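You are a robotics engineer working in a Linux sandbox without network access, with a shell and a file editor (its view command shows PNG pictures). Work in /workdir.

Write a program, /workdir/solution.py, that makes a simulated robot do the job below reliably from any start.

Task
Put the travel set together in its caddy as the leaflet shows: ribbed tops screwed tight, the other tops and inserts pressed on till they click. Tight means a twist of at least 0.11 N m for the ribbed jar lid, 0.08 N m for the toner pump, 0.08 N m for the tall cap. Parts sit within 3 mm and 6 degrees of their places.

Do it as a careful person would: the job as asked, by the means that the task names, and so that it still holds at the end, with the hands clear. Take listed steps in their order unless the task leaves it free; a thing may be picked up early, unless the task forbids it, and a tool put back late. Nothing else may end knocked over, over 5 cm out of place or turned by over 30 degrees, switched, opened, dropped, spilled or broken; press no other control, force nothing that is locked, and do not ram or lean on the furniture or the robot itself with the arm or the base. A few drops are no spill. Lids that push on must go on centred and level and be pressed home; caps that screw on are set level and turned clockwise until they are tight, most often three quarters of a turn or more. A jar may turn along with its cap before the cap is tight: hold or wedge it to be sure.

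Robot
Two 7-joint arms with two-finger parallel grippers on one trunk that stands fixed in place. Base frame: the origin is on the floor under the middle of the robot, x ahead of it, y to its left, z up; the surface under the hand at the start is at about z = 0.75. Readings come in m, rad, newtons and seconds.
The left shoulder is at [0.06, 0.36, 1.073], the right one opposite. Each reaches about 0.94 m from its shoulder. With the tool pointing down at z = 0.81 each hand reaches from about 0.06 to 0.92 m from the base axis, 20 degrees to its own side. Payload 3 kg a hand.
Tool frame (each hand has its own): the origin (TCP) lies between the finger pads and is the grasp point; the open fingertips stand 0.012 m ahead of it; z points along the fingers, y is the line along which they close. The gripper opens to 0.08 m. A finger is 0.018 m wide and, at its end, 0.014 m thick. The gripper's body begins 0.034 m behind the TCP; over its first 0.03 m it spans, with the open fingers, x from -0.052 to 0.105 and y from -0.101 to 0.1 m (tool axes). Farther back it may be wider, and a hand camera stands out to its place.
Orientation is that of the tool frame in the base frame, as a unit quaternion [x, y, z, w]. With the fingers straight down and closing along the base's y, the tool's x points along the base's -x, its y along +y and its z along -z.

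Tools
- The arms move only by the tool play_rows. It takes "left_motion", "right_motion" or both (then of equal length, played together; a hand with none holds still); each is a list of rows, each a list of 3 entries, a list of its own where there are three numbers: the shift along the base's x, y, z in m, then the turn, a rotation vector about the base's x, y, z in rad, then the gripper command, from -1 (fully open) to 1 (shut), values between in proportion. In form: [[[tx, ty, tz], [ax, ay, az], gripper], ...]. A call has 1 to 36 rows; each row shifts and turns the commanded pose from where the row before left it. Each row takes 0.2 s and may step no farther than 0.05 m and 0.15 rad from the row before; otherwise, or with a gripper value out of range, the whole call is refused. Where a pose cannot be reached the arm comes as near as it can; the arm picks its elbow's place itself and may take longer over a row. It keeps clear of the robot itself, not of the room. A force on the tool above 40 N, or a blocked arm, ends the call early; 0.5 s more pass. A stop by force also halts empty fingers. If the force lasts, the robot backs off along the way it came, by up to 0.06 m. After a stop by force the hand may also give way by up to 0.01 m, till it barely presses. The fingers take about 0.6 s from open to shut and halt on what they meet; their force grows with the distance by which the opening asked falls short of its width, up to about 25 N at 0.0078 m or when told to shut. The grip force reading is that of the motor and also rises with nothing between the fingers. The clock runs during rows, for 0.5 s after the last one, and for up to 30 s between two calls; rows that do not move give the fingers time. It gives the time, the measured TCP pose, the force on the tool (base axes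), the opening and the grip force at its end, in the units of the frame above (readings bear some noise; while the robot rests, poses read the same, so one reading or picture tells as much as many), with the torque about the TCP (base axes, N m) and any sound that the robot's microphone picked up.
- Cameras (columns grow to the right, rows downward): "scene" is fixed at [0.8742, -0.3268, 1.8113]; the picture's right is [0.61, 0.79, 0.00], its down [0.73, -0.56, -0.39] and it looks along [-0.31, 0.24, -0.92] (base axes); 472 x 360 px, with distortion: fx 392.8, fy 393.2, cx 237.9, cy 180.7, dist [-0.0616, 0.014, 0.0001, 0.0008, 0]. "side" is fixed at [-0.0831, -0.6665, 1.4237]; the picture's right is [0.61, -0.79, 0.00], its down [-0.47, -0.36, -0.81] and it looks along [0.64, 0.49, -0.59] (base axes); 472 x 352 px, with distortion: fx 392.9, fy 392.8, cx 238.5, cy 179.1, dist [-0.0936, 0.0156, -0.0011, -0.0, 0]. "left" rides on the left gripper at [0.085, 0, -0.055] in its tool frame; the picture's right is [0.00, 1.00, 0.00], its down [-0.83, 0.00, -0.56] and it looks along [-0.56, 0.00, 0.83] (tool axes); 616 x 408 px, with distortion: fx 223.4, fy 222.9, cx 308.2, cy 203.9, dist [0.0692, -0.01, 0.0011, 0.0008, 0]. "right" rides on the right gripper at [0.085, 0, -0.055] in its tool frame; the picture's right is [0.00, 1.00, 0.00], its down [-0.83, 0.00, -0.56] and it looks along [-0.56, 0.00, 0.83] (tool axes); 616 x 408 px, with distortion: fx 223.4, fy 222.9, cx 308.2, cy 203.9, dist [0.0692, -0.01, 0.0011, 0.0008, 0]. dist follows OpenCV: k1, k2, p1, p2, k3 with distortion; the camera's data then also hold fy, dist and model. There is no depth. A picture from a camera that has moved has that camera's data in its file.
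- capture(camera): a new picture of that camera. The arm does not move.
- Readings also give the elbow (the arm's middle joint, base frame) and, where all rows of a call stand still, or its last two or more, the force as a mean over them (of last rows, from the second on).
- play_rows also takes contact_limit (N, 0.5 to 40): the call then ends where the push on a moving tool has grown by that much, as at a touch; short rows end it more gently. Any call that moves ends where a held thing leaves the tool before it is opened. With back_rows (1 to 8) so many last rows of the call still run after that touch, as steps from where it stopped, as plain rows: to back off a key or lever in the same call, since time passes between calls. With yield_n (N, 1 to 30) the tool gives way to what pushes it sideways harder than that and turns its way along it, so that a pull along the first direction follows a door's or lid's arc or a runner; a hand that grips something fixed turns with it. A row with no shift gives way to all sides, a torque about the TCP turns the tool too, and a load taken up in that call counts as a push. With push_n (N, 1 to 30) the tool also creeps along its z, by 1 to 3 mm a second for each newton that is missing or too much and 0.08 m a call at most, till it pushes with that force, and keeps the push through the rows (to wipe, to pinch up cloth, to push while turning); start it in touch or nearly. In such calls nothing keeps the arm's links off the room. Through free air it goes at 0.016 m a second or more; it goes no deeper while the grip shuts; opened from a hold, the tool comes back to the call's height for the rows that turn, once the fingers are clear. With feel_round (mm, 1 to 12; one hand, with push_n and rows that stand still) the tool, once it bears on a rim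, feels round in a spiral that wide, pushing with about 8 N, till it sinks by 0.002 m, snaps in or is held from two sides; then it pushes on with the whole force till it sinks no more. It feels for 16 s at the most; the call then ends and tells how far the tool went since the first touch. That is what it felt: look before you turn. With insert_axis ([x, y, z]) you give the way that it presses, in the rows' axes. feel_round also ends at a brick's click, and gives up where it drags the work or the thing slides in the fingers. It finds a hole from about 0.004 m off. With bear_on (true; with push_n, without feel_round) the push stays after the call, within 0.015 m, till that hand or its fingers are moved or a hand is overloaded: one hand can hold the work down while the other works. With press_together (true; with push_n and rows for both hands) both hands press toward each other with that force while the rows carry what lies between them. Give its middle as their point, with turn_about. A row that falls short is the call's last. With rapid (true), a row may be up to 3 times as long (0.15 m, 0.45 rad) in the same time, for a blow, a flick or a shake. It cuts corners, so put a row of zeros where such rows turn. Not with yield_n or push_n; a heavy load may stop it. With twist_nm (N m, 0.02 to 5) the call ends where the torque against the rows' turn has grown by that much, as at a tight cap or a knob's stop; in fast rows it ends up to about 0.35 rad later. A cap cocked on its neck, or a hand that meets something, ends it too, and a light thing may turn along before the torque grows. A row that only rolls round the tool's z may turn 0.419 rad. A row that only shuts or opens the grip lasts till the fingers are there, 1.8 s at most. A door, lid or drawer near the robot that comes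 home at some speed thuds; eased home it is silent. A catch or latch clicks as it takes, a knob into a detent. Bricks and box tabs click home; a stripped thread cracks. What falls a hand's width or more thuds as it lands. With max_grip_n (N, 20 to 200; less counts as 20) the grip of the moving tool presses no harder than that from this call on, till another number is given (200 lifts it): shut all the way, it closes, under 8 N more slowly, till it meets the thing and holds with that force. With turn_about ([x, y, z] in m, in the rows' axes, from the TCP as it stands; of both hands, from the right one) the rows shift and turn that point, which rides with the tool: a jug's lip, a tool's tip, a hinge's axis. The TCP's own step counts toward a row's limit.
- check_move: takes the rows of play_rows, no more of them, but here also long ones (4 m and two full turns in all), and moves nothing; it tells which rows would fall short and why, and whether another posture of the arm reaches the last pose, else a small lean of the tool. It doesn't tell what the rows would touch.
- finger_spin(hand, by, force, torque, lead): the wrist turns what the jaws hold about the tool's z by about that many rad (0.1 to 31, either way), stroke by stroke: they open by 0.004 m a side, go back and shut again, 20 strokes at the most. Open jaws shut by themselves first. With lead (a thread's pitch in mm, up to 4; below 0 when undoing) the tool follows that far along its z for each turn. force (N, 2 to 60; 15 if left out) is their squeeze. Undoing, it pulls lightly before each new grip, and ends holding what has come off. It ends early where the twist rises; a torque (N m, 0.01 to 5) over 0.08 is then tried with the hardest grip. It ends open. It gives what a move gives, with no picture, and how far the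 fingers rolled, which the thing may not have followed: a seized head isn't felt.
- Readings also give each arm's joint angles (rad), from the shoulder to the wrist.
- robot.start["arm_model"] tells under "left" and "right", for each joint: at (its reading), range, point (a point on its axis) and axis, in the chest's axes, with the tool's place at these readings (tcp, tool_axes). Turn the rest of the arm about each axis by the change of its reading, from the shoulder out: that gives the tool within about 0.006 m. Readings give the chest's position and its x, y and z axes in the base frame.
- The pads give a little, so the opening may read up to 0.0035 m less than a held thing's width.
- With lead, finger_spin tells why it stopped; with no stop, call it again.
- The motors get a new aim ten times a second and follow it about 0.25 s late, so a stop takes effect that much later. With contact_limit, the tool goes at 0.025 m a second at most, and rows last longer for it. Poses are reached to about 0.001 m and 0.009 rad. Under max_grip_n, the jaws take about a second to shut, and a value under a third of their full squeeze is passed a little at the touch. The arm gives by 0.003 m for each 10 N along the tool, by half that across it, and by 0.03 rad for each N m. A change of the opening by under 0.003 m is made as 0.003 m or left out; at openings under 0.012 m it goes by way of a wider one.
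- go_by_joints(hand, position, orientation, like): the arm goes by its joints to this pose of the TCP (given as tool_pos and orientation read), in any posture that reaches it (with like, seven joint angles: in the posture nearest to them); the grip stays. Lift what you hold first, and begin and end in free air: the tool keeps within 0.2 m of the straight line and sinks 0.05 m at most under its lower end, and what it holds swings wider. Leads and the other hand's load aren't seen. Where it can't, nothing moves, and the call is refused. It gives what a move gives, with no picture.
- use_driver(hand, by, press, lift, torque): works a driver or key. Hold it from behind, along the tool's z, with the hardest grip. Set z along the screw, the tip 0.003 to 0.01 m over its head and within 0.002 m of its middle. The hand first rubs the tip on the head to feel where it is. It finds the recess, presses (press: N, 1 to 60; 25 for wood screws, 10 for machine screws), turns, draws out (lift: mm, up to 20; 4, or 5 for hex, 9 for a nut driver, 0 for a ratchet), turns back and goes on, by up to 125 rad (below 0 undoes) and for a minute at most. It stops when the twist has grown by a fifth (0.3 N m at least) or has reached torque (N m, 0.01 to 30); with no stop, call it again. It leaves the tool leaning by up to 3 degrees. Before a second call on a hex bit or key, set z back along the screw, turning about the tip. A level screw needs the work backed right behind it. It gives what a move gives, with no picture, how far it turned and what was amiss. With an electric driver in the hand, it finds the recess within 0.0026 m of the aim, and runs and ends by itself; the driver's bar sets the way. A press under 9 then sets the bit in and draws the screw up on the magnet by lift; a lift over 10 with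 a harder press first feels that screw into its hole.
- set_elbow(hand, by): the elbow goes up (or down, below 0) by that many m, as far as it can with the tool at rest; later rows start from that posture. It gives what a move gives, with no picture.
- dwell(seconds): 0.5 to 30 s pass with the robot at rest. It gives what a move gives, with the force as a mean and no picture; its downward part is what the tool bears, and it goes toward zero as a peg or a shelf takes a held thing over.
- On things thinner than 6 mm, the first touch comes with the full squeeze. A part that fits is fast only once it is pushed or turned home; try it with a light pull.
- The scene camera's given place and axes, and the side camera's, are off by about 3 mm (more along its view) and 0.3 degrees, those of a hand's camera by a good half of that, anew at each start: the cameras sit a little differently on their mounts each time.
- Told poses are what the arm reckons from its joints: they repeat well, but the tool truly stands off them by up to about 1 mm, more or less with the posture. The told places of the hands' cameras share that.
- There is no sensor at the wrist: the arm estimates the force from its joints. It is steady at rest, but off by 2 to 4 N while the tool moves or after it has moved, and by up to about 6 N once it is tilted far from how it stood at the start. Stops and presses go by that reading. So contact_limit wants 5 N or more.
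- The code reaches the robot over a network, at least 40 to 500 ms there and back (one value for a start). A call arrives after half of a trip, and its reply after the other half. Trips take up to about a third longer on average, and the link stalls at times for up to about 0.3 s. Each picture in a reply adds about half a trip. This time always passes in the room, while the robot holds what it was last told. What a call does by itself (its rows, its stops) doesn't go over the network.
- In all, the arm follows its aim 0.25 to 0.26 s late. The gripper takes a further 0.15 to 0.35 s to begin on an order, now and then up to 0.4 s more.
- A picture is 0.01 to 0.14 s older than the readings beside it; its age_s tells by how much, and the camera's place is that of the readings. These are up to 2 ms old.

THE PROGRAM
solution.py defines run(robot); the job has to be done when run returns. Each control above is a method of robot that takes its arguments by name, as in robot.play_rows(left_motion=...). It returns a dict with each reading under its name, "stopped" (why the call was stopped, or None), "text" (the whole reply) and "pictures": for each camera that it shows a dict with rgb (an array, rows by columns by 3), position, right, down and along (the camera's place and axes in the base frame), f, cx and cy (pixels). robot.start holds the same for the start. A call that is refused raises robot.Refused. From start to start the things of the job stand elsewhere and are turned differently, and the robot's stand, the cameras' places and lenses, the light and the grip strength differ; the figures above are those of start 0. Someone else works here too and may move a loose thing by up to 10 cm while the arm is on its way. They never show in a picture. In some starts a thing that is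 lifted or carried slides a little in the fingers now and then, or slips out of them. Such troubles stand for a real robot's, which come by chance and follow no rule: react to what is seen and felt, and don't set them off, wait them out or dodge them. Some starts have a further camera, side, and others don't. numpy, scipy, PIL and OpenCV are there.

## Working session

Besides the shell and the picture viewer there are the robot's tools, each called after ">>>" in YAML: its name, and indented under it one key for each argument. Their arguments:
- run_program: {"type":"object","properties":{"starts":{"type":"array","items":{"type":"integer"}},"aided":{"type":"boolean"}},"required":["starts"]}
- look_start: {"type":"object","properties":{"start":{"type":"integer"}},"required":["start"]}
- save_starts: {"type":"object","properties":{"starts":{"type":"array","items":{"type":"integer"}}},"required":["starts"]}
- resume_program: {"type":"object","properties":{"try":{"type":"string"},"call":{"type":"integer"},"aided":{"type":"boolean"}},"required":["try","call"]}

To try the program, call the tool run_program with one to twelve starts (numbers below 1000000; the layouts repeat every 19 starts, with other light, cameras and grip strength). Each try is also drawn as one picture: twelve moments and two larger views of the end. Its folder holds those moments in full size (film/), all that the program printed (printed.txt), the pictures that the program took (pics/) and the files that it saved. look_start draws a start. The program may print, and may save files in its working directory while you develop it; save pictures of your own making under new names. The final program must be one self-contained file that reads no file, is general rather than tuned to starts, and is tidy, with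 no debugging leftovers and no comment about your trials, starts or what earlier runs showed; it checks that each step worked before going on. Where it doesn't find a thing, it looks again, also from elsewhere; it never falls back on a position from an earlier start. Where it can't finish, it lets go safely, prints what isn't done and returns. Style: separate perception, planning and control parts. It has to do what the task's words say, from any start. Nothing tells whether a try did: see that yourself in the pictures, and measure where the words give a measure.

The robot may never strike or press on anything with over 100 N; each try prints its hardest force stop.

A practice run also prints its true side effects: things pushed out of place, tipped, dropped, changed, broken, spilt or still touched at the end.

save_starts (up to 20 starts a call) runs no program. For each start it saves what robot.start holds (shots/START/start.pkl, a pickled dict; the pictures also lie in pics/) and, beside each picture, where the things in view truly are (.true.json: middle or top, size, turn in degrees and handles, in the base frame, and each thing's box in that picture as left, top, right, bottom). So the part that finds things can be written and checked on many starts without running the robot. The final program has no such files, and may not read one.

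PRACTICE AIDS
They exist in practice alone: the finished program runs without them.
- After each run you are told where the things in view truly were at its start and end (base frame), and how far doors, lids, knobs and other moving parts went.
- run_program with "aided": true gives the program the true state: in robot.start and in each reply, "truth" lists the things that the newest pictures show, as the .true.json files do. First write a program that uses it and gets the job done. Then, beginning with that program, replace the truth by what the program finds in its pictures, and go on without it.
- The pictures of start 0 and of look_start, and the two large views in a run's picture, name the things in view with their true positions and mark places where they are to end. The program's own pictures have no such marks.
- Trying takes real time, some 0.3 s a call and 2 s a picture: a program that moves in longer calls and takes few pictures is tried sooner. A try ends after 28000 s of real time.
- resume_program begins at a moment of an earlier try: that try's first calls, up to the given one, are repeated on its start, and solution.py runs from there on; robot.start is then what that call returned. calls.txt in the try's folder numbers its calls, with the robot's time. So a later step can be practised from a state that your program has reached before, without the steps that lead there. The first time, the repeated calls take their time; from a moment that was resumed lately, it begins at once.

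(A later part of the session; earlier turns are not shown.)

```bash
cd /workdir; cat src/d2_planner.py src/e1_arm.py
```

```text
ROOMY = 15 * MM
FINGER_PLAY = 9 * MM
PAD_MIDDLE = 3 * MM
STEEPEST = 56 * DEG
PARKED = {hand: pose(pointing_down(side * 40 * DEG), [0.42, side * 0.62, 1.1]) for hand, side in zip(HANDS, (1, -1))}


def hull(opening, sweep=0.0, load=None, grip=None):
    """Boxes round a hand with their safety margins, drawn back by the sweep, and round the load that it grips."""
    margins = np.array([1.2, 1.2, 2, 2, 2, 2, 3, 3, 3, 5, 5, 3, 3]) * MM
    boxes = gripper_boxes(opening) + margins[:, None, None] * np.array([-1, 1])[:, None]
    boxes[:, 0, 2] -= sweep
    if load:
        cloud = SHAPES[load].sparse_cloud
        slices = np.array_split(apply(grip.pose, cloud[np.argsort(cloud[:, 2])]), 4)
        boxes = np.vstack([boxes, [(points.min(0), points.max(0)) for points in slices]])
    return boxes


def distance_to_boxes(points, tools, boxes):
    """For each tool pose, how far the points stay from the boxes that ride on it, up to ROOMY."""
    least = np.full(len(tools), ROOMY)
    middles, halves = boxes.mean(1).astype(np.float32), (np.diff(boxes, axis=1)[:, 0] / 2).astype(np.float32)
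    for chunk in (slice(first, first + 24) for first in range(0, len(tools), 24)):
        R, t = tools[chunk, :3, :3], tools[chunk, :3, 3]
        centres, extents = middles @ R.transpose(0, 2, 1) + t[:, None], (halves + ROOMY) @ np.abs(R).transpose(0, 2, 1)
        for middle, half, low, high in zip(middles, halves, (centres - extents).min(0), (centres + extents).max(0)):
            near = points[((points > low) & (points < high)).all(1)]
            if len(near):
                local = R.transpose(0, 2, 1).astype(np.float32) @ (near.T - t[..., None]).astype(np.float32)
                least[chunk] = np.minimum(least[chunk], (np.abs(local - middle[:, None]) - half[:, None]).max(1).min(1))
    return least


def crowding(room):
    """The cost of having only so much room."""
    return np.where(room < 0, np.inf, 3 * (1 - room / ROOMY) ** 2)


def lean_of(tools):
    return np.arccos(np.clip(-tools[..., 2, 2], -1, 1))


def resting(shape, spot, yaw, slant):
    """The pose of a shape that is slanted, then turned about the vertical, and touches the ground over the spot."""
    R = turn(yaw * UP) @ turn([0, slant, 0])
    return pose(R, spot + resting_heights(shape, R[None]) * UP - R @ shape.heart)


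def standoff(name):
    """How far from its grasp a hand is clear of the part."""
    return max(45 * MM, SHAPES[name].height - STEPS[name].hold + 32 * MM)


@dataclass(eq=False)
class Grip:
    """A way to hold a part: its pose in the tool frame, its width between the fingers, and a cost."""

    pose: np.ndarray
    width: float
    cost: float = 0.0

    def displaced(self, error):
        """The grip that comes about if the part is off by a small motion; the jaws undo some of that."""
        return Grip(pose(turn(rotvec_of(error[:3, :3]) * [0, 1, 0]), error[:3, 3] * [1, 0, 1]) @ self.pose, self.width)


def grip_across(lean, height, aside, width, cost):
    """A grip across the part's axis: the pads' middle is at that height, and so far off the axis toward the hand."""
    tool = pose(pointing_down(0, lean), [np.sign(lean) * aside, 0, height])
    return Grip(inverse(backed_off(tool, PAD_MIDDLE)), width, cost + (aside / (7 * MM)) ** 2)


@cache
def standing_grips(name, straight):
    """The ways to hold a standing part: straight along its axis, or also at a slant."""
    step = STEPS[name]
    tall = SHAPES[name].width(step.hold - MM, 2.5 * MM) > step.width - MM
    return [grip_across(lean * DEG, step.hold - PAD_MIDDLE + higher * MM, 0, step.width, 0.2 * higher)
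            for lean in ([0] if straight else [0, -15, 15, -28, 30, 45]) for higher in (0, 2.5, 5)[:2 + (tall and lean != 0)]]


@cache
def lying_grips(name):
    """The ways to hold a lying part: across it wherever its wall is even, and from end to end if it is short."""
    shape, best = SHAPES[name], STEPS[name].hold - PAD_MIDDLE
    asides, found = np.array([0, 2.5, 5, 7]) * MM, []
    for height in (best + 4 * MM, best, *np.arange(best - 6 * MM, 4 * MM, -12 * MM)):
        width = shape.width(height, 12 * MM)
        if shape.width(height, 6 * MM) > width - MM:
            cost = np.sqrt(abs(height - best) / (20 * MM)) + (abs(width - STEPS[name].width) > 2 * MM)
            found += [grip_across(way * lean * DEG, height, aside, width, cost) for way in (-1, 1) for aside in asides
                      for lean in (0, 15, 25, 35, 40, 45, 50, 55, 60, 75, 90, 105, 120, 135)]
    if shape.height < 0.07 and name != "lip balm":
        for flip, aside in itertools.product((1, -1), asides):
            tool = pose(turn([0, np.pi / 2, 0]) @ pointing_down(flip * np.pi / 2), [aside, 0, shape.height / 2])
            found.append(Grip(inverse(backed_off(tool, PAD_MIDDLE)), shape.height, 2.5 + (aside / (7 * MM)) ** 2))
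    return found


@dataclass
class Goals:
    """Poses in which a part may be left, with their costs, and the things that the hand may come close to there."""

    kind: str  # "seat", "floor", or for hanging the pump "stand" or "neck"
    poses: np.ndarray
    costs: np.ndarray
    near: tuple = ()


@dataclass
class Transfer:
    """A plan to pick a part up: with which hand, how the part's frame lies in it, and where it is to go."""

    name: str
    hand: str
    tool: np.ndarray
    grip: Grip
    goals: Goals


@dataclass
class Route:
    """Straight moves, then perhaps a swing by the joints into a posture, and straight moves on from there."""

    first: list
    posture: np.ndarray = None
    then: list = ()


class Planner:
    """Chooses grasps, places, viewpoints and routes that keep an arm clear of the scene and of the parked arm."""

    def __init__(self, scene, kinematics):
        self.scene, self.kinematics = scene, kinematics
        self.parked = {hand: arm.balls(arm.relaxed(PARKED[hand])[0])[0] for hand, arm in kinematics.items()}
        self.failed = []

    def room(self, tools, boxes, ignore=()):
        """How far a hand stays from the things of the scene at each pose; below 0 if it touches them or the table."""
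        corners = np.array(list(itertools.product(*np.moveaxis(boxes, (2, 1), (0, 1))))).transpose(2, 0, 1).reshape(-1, 3)
        corners = corners @ tools[:, :3, :3].transpose(0, 2, 1) + tools[:, None, :3, 3]
        above = (corners[..., 2] - floor_under(corners, self.scene.mats, 4 * MM)).min(1)
        room = np.where(above < 0, above, ROOMY)
        room[above >= 0] = distance_to_boxes(self.scene.obstacles(ignore), tools[above >= 0], boxes)
        return room

    def arm_clear(self, hand, postures):
        """Which postures keep the arm off the table, the leaflet and the parked arm."""
        balls, radii = self.kinematics[hand].balls(postures), Kinematics.BALLS
        other = self.parked[HANDS[hand == "left"]]
        gaps = np.linalg.norm(balls[:, :, None] - other, axis=3) - radii[:, None] - radii
        clear = (gaps.min((1, 2)) > 0.01) & (balls[:, :-1, 2] - radii[:-1] > TABLE + 0.03).all(1)
        for shape, T in self.scene.things():
            if shape.reach > 0.04:
                clear &= (shape.distance(apply(inverse(T), balls[:, :-1])) > radii[:-1]).all(1)
        return clear

    def lifted(self, hand, T, height):
        """The pose raised to that height; at the limits of the arm's reach it also moves away from them."""
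        wrist = (backed_off(T, 0.21)[:3, 3] - self.kinematics[hand].points[0]) * [1, 1, 0]
        rise, reach = max(height - T[2, 3], 0), np.linalg.norm(wrist)
        return shifted(T, rise * UP + np.clip(np.clip(reach, 0.35, 0.78) - reach, -rise, rise) * wrist / reach)

    def strain(self, hand, tools, bound_for=None):
        """The cost of reaching each pose and of rising from it, and the postures for it."""
        arm = self.kinematics[hand]
        postures, slack = arm.relaxed(tools, bound_for)
        hovers = [backed_off(T, 0.055) for T in tools]
        for away in (hovers, [raised(T, 0.02) for T in tools], [self.lifted(hand, T, 0.93) for T in hovers]):
            moved, reached = arm.solve(away, postures, False, 10)
            slack = np.minimum(slack, np.where(reached, arm.slack(moved), -1))
        fine = (slack > 0.15) & self.arm_clear(hand, postures)
        return np.where(fine, 8 * np.maximum(0.6 - slack, 0) ** 2, np.inf), postures

    def grasps(self, name, straight):
        """The tool poses that grasp a part where it is, with their grips and costs."""
        shape, T = SHAPES[name], self.scene.poses[name]
        standing = tilt_of(T) < 30 * DEG
        frames = spun(T, 4) if shape.square else spun(T @ pose(turn(heading(T[2, :3]) * UP)), 36 if standing else 48)
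        if name == "roller ball" and straight:
            slants = [turned_about(T, slant * DEG * level(way * DEG), apply(T, shape.heart))
                      for slant in (15, 30) for way in range(0, 360, 45)]
            frames = np.vstack([frames, *(spun(slanted, 24) for slanted in slants)])
        kinds = standing_grips(name, straight) if standing else lying_grips(name)
        tools = np.vstack([frames @ inverse(grip.pose) for grip in kinds])
        kinds = np.repeat(kinds, len(frames))
        keep = (lean_of(tools) < STEEPEST) & (np.abs(tools[:, 2, 1]) < np.sin(24 * DEG))
        tools, kinds = tools[keep], kinds[keep]
        costs = np.array([grip.cost for grip in kinds]) + lean_of(tools) ** 2 + (not straight) * 3 * np.abs(tools[:, 2, 1])
        for failure in self.failed:
            costs += 3 * (np.abs(tools - failure).max((1, 2)) < 0.6) * (np.abs(tools - failure)[:, :3, 3].max(1) < 10 * MM)
        widths = np.round([grip.width for grip in kinds], 3)
        for width in set(widths):
            boxes, alike = hull(min(width + FINGER_PLAY, 0.08), standoff(name)), np.flatnonzero(widths == width)
            costs[alike] += crowding(self.room(tools[alike], boxes, (name,)))
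            alike = alike[np.isfinite(costs[alike])]
            costs[alike[distance_to_boxes(apply(T, shape.sparse_cloud), tools[alike], boxes) < -MM]] = np.inf
        keep = np.isfinite(costs)
        return tools[keep], kinds[keep], costs[keep]

    def socket(self, name, kind):
        """The part's place in the caddy, or where the pump hangs until it is taken anew."""
        poses = spun(self.scene.socket(name, kind), 4 if SHAPES[name].square else 24)
        return Goals(kind, poses, np.zeros(len(poses)), ("pump stand",) if kind == "stand" else ("caddy", *self.scene.stack(name)))

    def onward_cost(self, name, T):
        """The cost of taking a part to its seat if it stood at that pose."""
        grasp = inverse(standing_grips(name, True)[0].pose)
        seats = spun(self.scene.seat(name), 8) @ grasp
        hands = [hand for hand in HANDS if np.isfinite(self.strain(hand, seats)[0]).any()]
        return self.grasp_costs(name, spun(T, 12) @ grasp, hands).min()

    def upright_rests(self, name, shun):
        """Places to stand a part up; it may be let go at a slant from which it settles upright."""
        shape = SHAPES[name]
        foot = shape.solids[0].profile
        tipping = min(np.arctan2(foot[foot[:, 1] == 0, 0].max() + shape.solids[0].core.min(), shape.heart[2]), 35 * DEG)
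        poses, costs = [], []
        for cost, spot in self.scene.free_spots(name, shun):
            cost += min(self.onward_cost(name, pose(None, spot)), 20)
            for yaw, share in itertools.product(range(0, 360, 30), (0, -0.2, 0.2, -0.4, 0.4)):
                poses.append(resting(shape, spot, yaw * DEG, share * tipping))
                costs.append(cost + 3 * abs(share))
        return Goals("floor", np.reshape(poses, (-1, 4, 4)), np.array(costs))

    def lying_rests(self, name, shun):
        """Places to lay a part down from which it can be stood up."""
        shape, spots = SHAPES[name], self.scene.free_spots(name, shun)
        poses = np.reshape([resting(shape, spot, yaw * DEG, -np.pi / 2) for _, spot in spots for yaw in range(0, 360, 20)], (-1, 4, 4))
        grasp = pose(pointing_down(np.pi, -45 * DEG), [8 * MM, 0, STEPS[name].hold])
        costs = np.repeat([cost for cost, _ in spots], 18) + self.grasp_costs(name, poses @ grasp, HANDS)
        return Goals("floor", np.vstack([poses, poses @ pose(turn(np.pi * UP))]), np.tile(costs, 2))

    def grasp_costs(self, name, tools, hands):
        """The costs of grasping the part at these tool poses with the better of the hands."""
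        ignore = (name, "pump stand") if name == "toner pump" else (name,)
        costs = crowding(self.room(tools, hull(STEPS[name].width + FINGER_PLAY, standoff(name)), ignore))
        return costs + np.min([self.strain(hand, tools)[0] for hand in hands] + [np.full(len(tools), np.inf)], axis=0)

    def releases(self, name, grip, goals):
        """The tool poses that leave a part so gripped at one of the goals, and their costs."""
        tools = goals.poses @ inverse(grip.pose)
        keep = (lean_of(tools) < STEEPEST) & np.isfinite(goals.costs)
        keep &= goals.kind == "floor" or abs(grip.width - STEPS[name].width) < 2 * MM
        tools, boxes = tools[keep], hull(grip.width + FINGER_PLAY, standoff(name))
        costs = goals.costs[keep] + lean_of(tools) ** 2 + crowding(self.room(tools, boxes, (name, *goals.near)))
        best = np.argsort(costs)[:min(40, np.isfinite(costs).sum())]
        return tools[best], costs[best]

    def transfer(self, name, goals):
        """The best plan that brings a part from where it is to one of the goals, or None."""
        tools, kinds, costs = self.grasps(name, goals.kind == "seat")
        plans = []
        for grip in dict.fromkeys(kinds[np.argsort(costs)]):
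            picks = np.flatnonzero(kinds == grip)
            if plans and costs[picks].min() > min(cost for cost, _ in plans) - 0.5:
                break
            drops, drop_costs = self.releases(name, grip, goals)
            for hand in HANDS if len(drops) else ():
                (pick_strain, before), (drop_strain, after) = self.strain(hand, tools[picks]), self.strain(hand, drops)
                total = (costs[picks] + pick_strain)[:, None] + drop_costs + drop_strain
                total += 0.3 * np.abs(before[:, None] - after).max(2) + 0.1 * np.abs(before - Kinematics.REST).sum(1)[:, None]
                best = picks[total.min(1).argmin()]
                if np.isfinite(total.min()):
                    plans.append((total.min(), Transfer(name, hand, tools[best], grip, goals)))
        return min(plans, key=lambda plan: plan[0])[1] if plans else None

    def release(self, hand, posture, name, grip, goals):
        """The best tool pose for leaving a held part at one of the goals, or None."""
        tools, costs = self.releases(name, grip, goals)
        if not len(tools):
            return None
        strain, postures = self.strain(hand, tools)
        costs = costs + strain + 0.5 * np.abs(postures - posture).max(1)
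        return tools[costs.argmin()] if np.isfinite(costs.min()) else None

    def rests(self, name, shun=()):
        """The places for putting a part aside, away from the points to shun: upright ones first, then lying ones."""
        if name != "toner pump":
            yield self.upright_rests(name, shun)
        elif name not in self.scene.poses or tilt_of(self.scene.poses[name]) > 30 * DEG:
            if np.isfinite(self.onward_cost(name, self.scene.socket(name, "stand"))):
                yield self.socket(name, "stand")
            elif "toner bottle" in self.scene.placed:
                yield self.socket(name, "neck")
        yield self.lying_rests(name, shun)

    def relocation(self, name, shun=()):
        """A plan that puts a part aside, or None."""
        return next(filter(None, (self.transfer(name, goals) for goals in self.rests(name, shun))), None)

    def own_move(self, name):
        """A plan that takes the part to its seat or else to a better place to start from."""
        plan = self.transfer(name, self.socket(name, "seat")) if tilt_of(self.scene.poses[name]) < 26 * DEG else None
        return plan or self.relocation(name)

    def supposing(self, changes):
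        """A planner for the scene with some things elsewhere, or gone where their pose is None."""
        other = copy.copy(self)
        other.scene = copy.copy(self.scene)
        other.scene.poses = {name: T for name, T in {**self.scene.poses, **changes}.items() if T is not None}
        return other

    def graspable(self, name):
        tools = np.vstack([self.grasps(name, straight)[0] for straight in (True, False)])
        return len(tools) > 0 and any(np.isfinite(self.strain(hand, tools)[0]).any() for hand in HANDS)

    def next_move(self, name):
        """The next plan on the way to seating a part. Parts that block it, or that it would shut in, are moved first."""
        seat, place = self.scene.seat(name), self.scene.poses[name][:3, 3]
        seated = self.supposing({name: seat})
        for other in self.scene.loose_near([seat[:3, 3]], name):
            plan = not seated.graspable(other) and self.relocation(other, [seat[:3, 3]])
            if plan:
                return plan
        plan, blockers = self.own_move(name), self.scene.loose_near([place, seat[:3, 3]], name)
        for count in range(1, len(blockers) + 1):
            if not plan and self.supposing(dict.fromkeys(blockers[:count])).own_move(name):
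                for other in reversed(blockers[:count]):
                    plan = plan or self.relocation(other, [place, seat[:3, 3]])
        return plan

    def opening(self, name, tool, width):
        """A finger opening for going round a part: a generous one, as far as there is room."""
        for play in (2 * FINGER_PLAY, 1.5 * FINGER_PLAY):
            if width + play < 0.08 and self.room(tool[None], hull(width + play, standoff(name)), (name,))[0] > 2 * MM:
                return width + play
        return min(width + FINGER_PLAY, 0.08)

    def still_fits(self, name, tool, opening):
        """Whether a grasp that has been adjusted keeps the hand off the other things."""
        return self.room(tool[None], hull(opening, standoff(name)), (name,))[0] > -MM

    def lift(self, name, T):
        """How far a part at that pose has to rise to be clear of the things round it."""
        points, shape = apply(inverse(T), self.scene.obstacles((name,))), SHAPES[name]
        points = points[np.linalg.norm(points - shape.middle, axis=1) < shape.reach + 0.1]
        rises = np.arange(0.02, 0.1, 0.01)
        return next((rise for rise in rises if shape.distance(points - rise * T[2, :3]).min(initial=1) > 6 * MM), 0.1)

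    def viewpoint(self, hand, posture, eye, target):
        """A tool pose that has the camera at about that place, with the target well in view, or None."""
        axes = np.array([pointing_down(yaw * DEG, lean * DEG) for yaw in range(0, 360, 20) for lean in range(0, 41, 10)])
        sight = unit(target - eye) @ (axes @ CAMERA_MOUNT[:3, :3])
        costs = 2 * (sight[:, 0] / 0.55) ** 4 + 2 * ((sight[:, 1] + 0.12) / 0.25) ** 4
        for height in (0, 0.04, 0.08):
            tools = np.array([pose(R, eye + height * UP - R @ CAMERA_MOUNT[:3, 3]) for R in axes[costs < 4]])
            if len(tools):
                strain, postures = self.strain(hand, tools)
                total = costs[costs < 4] + strain + np.abs(postures - posture).max(1)
                total[self.room(tools, hull(0.08)) < ROOMY] = np.inf
                if np.isfinite(total.min()):
                    return tools[total.argmin()]
        return None

    def second_view(self, hand, tool, target, boxes, bound_for=None):
        """A tool pose near the given one from which the camera sees the target from another side."""
        eye = apply(tool, CAMERA_MOUNT[:3, 3])
        toward = (target - eye) * [1, 1, 0]
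        nearer = toward * max(0.0, 1 - 0.025 / max(np.linalg.norm(toward), MM))
        aside = 0.07 * unit(tool[:3, 1] * [1, 1, 0])
        shifts = [nearer, aside, -aside] if np.linalg.norm(nearer) > 0.045 and lean_of(tool) < 25 * DEG else [aside, -aside]
        tools = np.array([shifted(tool, shift + height * UP) for height in (0.015, 0.045) for shift in shifts])
        fine = np.isfinite(self.strain(hand, tools, bound_for)[0]) & (self.room(tools, boxes) > 8 * MM)
        return tools[fine.argmax()] if fine.any() else raised(tool, 0.06)

    def turning_range(self, hand, posture, tool, name):
        """How far a hand round a seated part can turn about the vertical, clockwise and the other way."""
        arm, boxes = self.kinematics[hand], hull(STEPS[name].width + FINGER_PLAY)
        ranges, sense = [], np.sign(arm.forward(posture)[1][0, 6, 2])
        for way in (-1, 1):
            angles = np.arange(0, max(way * sense * (limit[6] - posture[6]) for limit in (arm.low, arm.high)) - 0.3, 5 * DEG)
            tools = np.reshape([turned_about(tool, way * angle * UP, tool[:3, 3]) for angle in angles], (-1, 4, 4))
            blocked = np.flatnonzero(self.room(tools, boxes, (name, "caddy", *self.scene.stack(name))) < MM)
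            ranges.append(max(0, (blocked[0] if len(blocked) else len(angles)) - 1) * 5 * DEG)
        return ranges

    def route(self, hand, posture, start, goal, boxes, bound_for=None):
        """A way to the goal that rises no higher than it must and ends in a good posture, or None."""
        arm = self.kinematics[hand]
        (wanted,), (slack,) = arm.relaxed(goal, bound_for)
        direct = None
        for height in np.arange(max(start[2, 3], goal[2, 3]), 1.2, 0.015):
            corners = [start, self.lifted(hand, start, height), self.lifted(hand, goal, height), goal]
            if self.room(waypoints(corners[1:3], 0.015, 0.12), boxes).min() > 0.8 * ROOMY:
                postures = arm.follow(posture, corners)
                if postures is not None and self.arm_clear(hand, postures).all():
                    direct = Route(corners[1:])
                    if np.abs(postures[-1] - wanted).max() < 0.6 and arm.slack(postures[-1]) > min(0.3, slack - 0.1):
                        return direct
                break
        return (slack > 0 and self.swing_route(hand, posture, start, wanted, goal, boxes)) or direct

    def swing_route(self, hand, posture, start, wanted, goal, boxes):
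        """A route that goes by the joints, high above the things, or None."""
        arm = self.kinematics[hand]
        for height in np.arange(0.94, 1.15, 0.05):
            leaving, landing = self.lifted(hand, start, height), self.lifted(hand, goal, height)
            up, down = arm.follow(posture, [start, leaving]), arm.follow(wanted, [goal, landing])
            if up is None or down is None:
                continue
            postures = np.linspace(up[-1], down[-1], 30)
            tools = np.array([raised(T, -0.02) for T in arm.tools(postures)])
            if self.room(tools, boxes).min() >= ROOMY and self.arm_clear(hand, postures).all():
                return Route([leaving], down[-1], [landing, goal])
        return None




# ======================================================================================================================
# Control
# ======================================================================================================================

ROWS_PER_CALL = 36
GIVE = 0.4 * MM  # how far the arm gives for each newton along the tool
TOUCH = 7


class Setback(Exception):
    """A step did not go as planned, so the next one has to be planned anew."""


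class Slip(Setback):
    """A held part has left the fingers."""


class Arm:
    """One arm with its gripper and its camera. Moves are reckoned from its aim, the pose that it was last told."""

    def __init__(self, robot, hand):
        self.robot, self.hand = robot, hand
        self.mount, self.gain, self.offsets = CAMERA_MOUNT, np.ones(3, np.float32), []
        self.load = self.grip = None
        self.opening, self.clicked, self.parked = 0.08, False, False
        self.read(robot.start)
        self.aim = self.tool

    @property
    def boxes(self):
        return hull(self.width, 0, self.load, self.grip)

    def read(self, reply):
        self.tool = pose(Rotation.from_quat(reply[f"{self.hand}_orientation"]).as_matrix(), reply[f"{self.hand}_tool_pos"])
        self.posture = np.array(reply[f"{self.hand}_joint angles"])
        self.force = np.array(reply[f"{self.hand}_wrist_force"])
        self.width, self.stopped = reply[f"{self.hand}_width"], reply.get("stopped")
        self.clicked |= "snap" in str(reply.get("heard"))
        if self.load and self.width < self.grip.width - 6 * MM:
            raise Slip(f"the {self.load} slipped out of the {self.hand} hand")

    def look(self):
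        """A picture from the hand's camera, whose told place is brought in line with the tool's readings."""
        picture = self.robot.capture(camera=self.hand)["pictures"][self.hand]
        view = View(picture, self.hand, self.width, self.mount, self.load and (SHAPES[self.load], self.grip.pose))
        self.offsets.append(self.tool[:3, 3] - view.tool[:3, 3])
        view.tool, view.gain = shifted(view.tool, np.mean(self.offsets, 0)), self.gain
        return view

    def calibrate(self, views):
        """Learns the camera's place and colours from pictures of the mats taken with the fingers wide open."""
        mount, support = find_mount(views)
        self.mount, self.gain = mount if support > 0.3 else self.mount, colour_gain(views)
        for view in views:
            view.recalibrate(self.mount, self.gain)

    def play(self, poses, **options):
        """Plays a row from each pose to the next, and tells whether the arm got through without a stop."""
        rows = [[(B[:3, 3] - A[:3, 3]).tolist(), rotvec_of(B[:3, :3] @ A[:3, :3].T).tolist(), 1 - self.opening / 0.04]
                for A, B in itertools.pairwise(poses)]
        self.stopped = None
        try:
            while rows and not self.stopped:
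                call, rows = rows[:ROWS_PER_CALL], rows[ROWS_PER_CALL:]
                self.read(self.robot.play_rows(**{f"{self.hand}_motion": call}, **options))
        finally:
            self.aim = self.aim_after(poses, options.get("push_n"))
        return not self.stopped

    def aim_after(self, poses, push):
        """A stop leaves the aim where the tool is, and a push below that. In free air it is drawn toward the readings,
        which scatter about it."""
        goal, gap = poses[-1], poses[-1][:3, 3] - self.tool[:3, 3]
        if self.stopped or np.linalg.norm(gap) > 12 * MM or turn_between(goal, self.tool) > 3 * DEG:
            return self.tool
        if push:
            return raised(goal, -gap[2] - GIVE * push)
        free = self.force[2] < 4 and differ(poses[0], goal)
        return blend(goal, self.tool, free * (0.3 if np.linalg.norm(gap) < 2 * MM else 0.7))

    def move(self, *corners, step=0.04, **options):
        """Moves straight from corner to corner, with a pause at each so as not to cut it."""
        legs = [waypoints(ends, step, 0.14) for ends in itertools.pairwise([self.aim, *corners]) if differ(*ends)]
        return self.play([T for leg in legs for T in leg] or [self.aim], **options)

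    def swing(self, goal, posture):
        """Goes to a pose by the joints, and tells whether the robot agreed to."""
        try:
            self.read(self.robot.go_by_joints(hand=self.hand, position=goal[:3, 3].tolist(), like=posture.tolist(),
                                              orientation=Rotation.from_matrix(goal[:3, :3]).as_quat().tolist()))
        except self.robot.Refused:
            return False
        self.aim = self.tool
        return True

    def set_opening(self, opening):
        self.opening = opening
        self.play([self.aim] * 3)

    def hold(self, name, grip):
        """Shuts the fingers on a part, and tells whether they met something of its width."""
        self.set_opening(0.0)
        if abs(self.width - grip.width + 0.5 * MM) < 3 * MM:
            self.load, self.grip = name, grip
        return self.load is not None

    def let_go(self):
        self.load = None
        self.set_opening(min(self.grip.width + FINGER_PLAY, 0.08))

    def ease(self):
        """Takes the push off that a contact has left."""
        rise = max(self.tool[2, 3] - self.aim[2, 3], GIVE * self.force[2] * (self.force[2] > 4))
        if rise > MM:
            self.move(raised(self.aim, rise))

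    def press(self, force, gap=0.0):
        """Presses straight down with about that force on something that is a gap away."""
        self.move(raised(self.aim, -gap - 1.3 * GIVE * force), step=MM, contact_limit=force)
        self.ease()

    def twist(self, angle, axis, step, **options):
        """Turns the tool about the vertical through a point, and tells by how much it did."""
        start = self.aim
        angles = np.linspace(0, angle, int(np.ceil(abs(angle) / step)) + 1)
        self.play([turned_about(start, part * UP, axis) for part in angles], **options)
        return angle / 2 + wrapped(heading(self.aim[:3, 1]) - heading(start[:3, 1]) - angle / 2)
```

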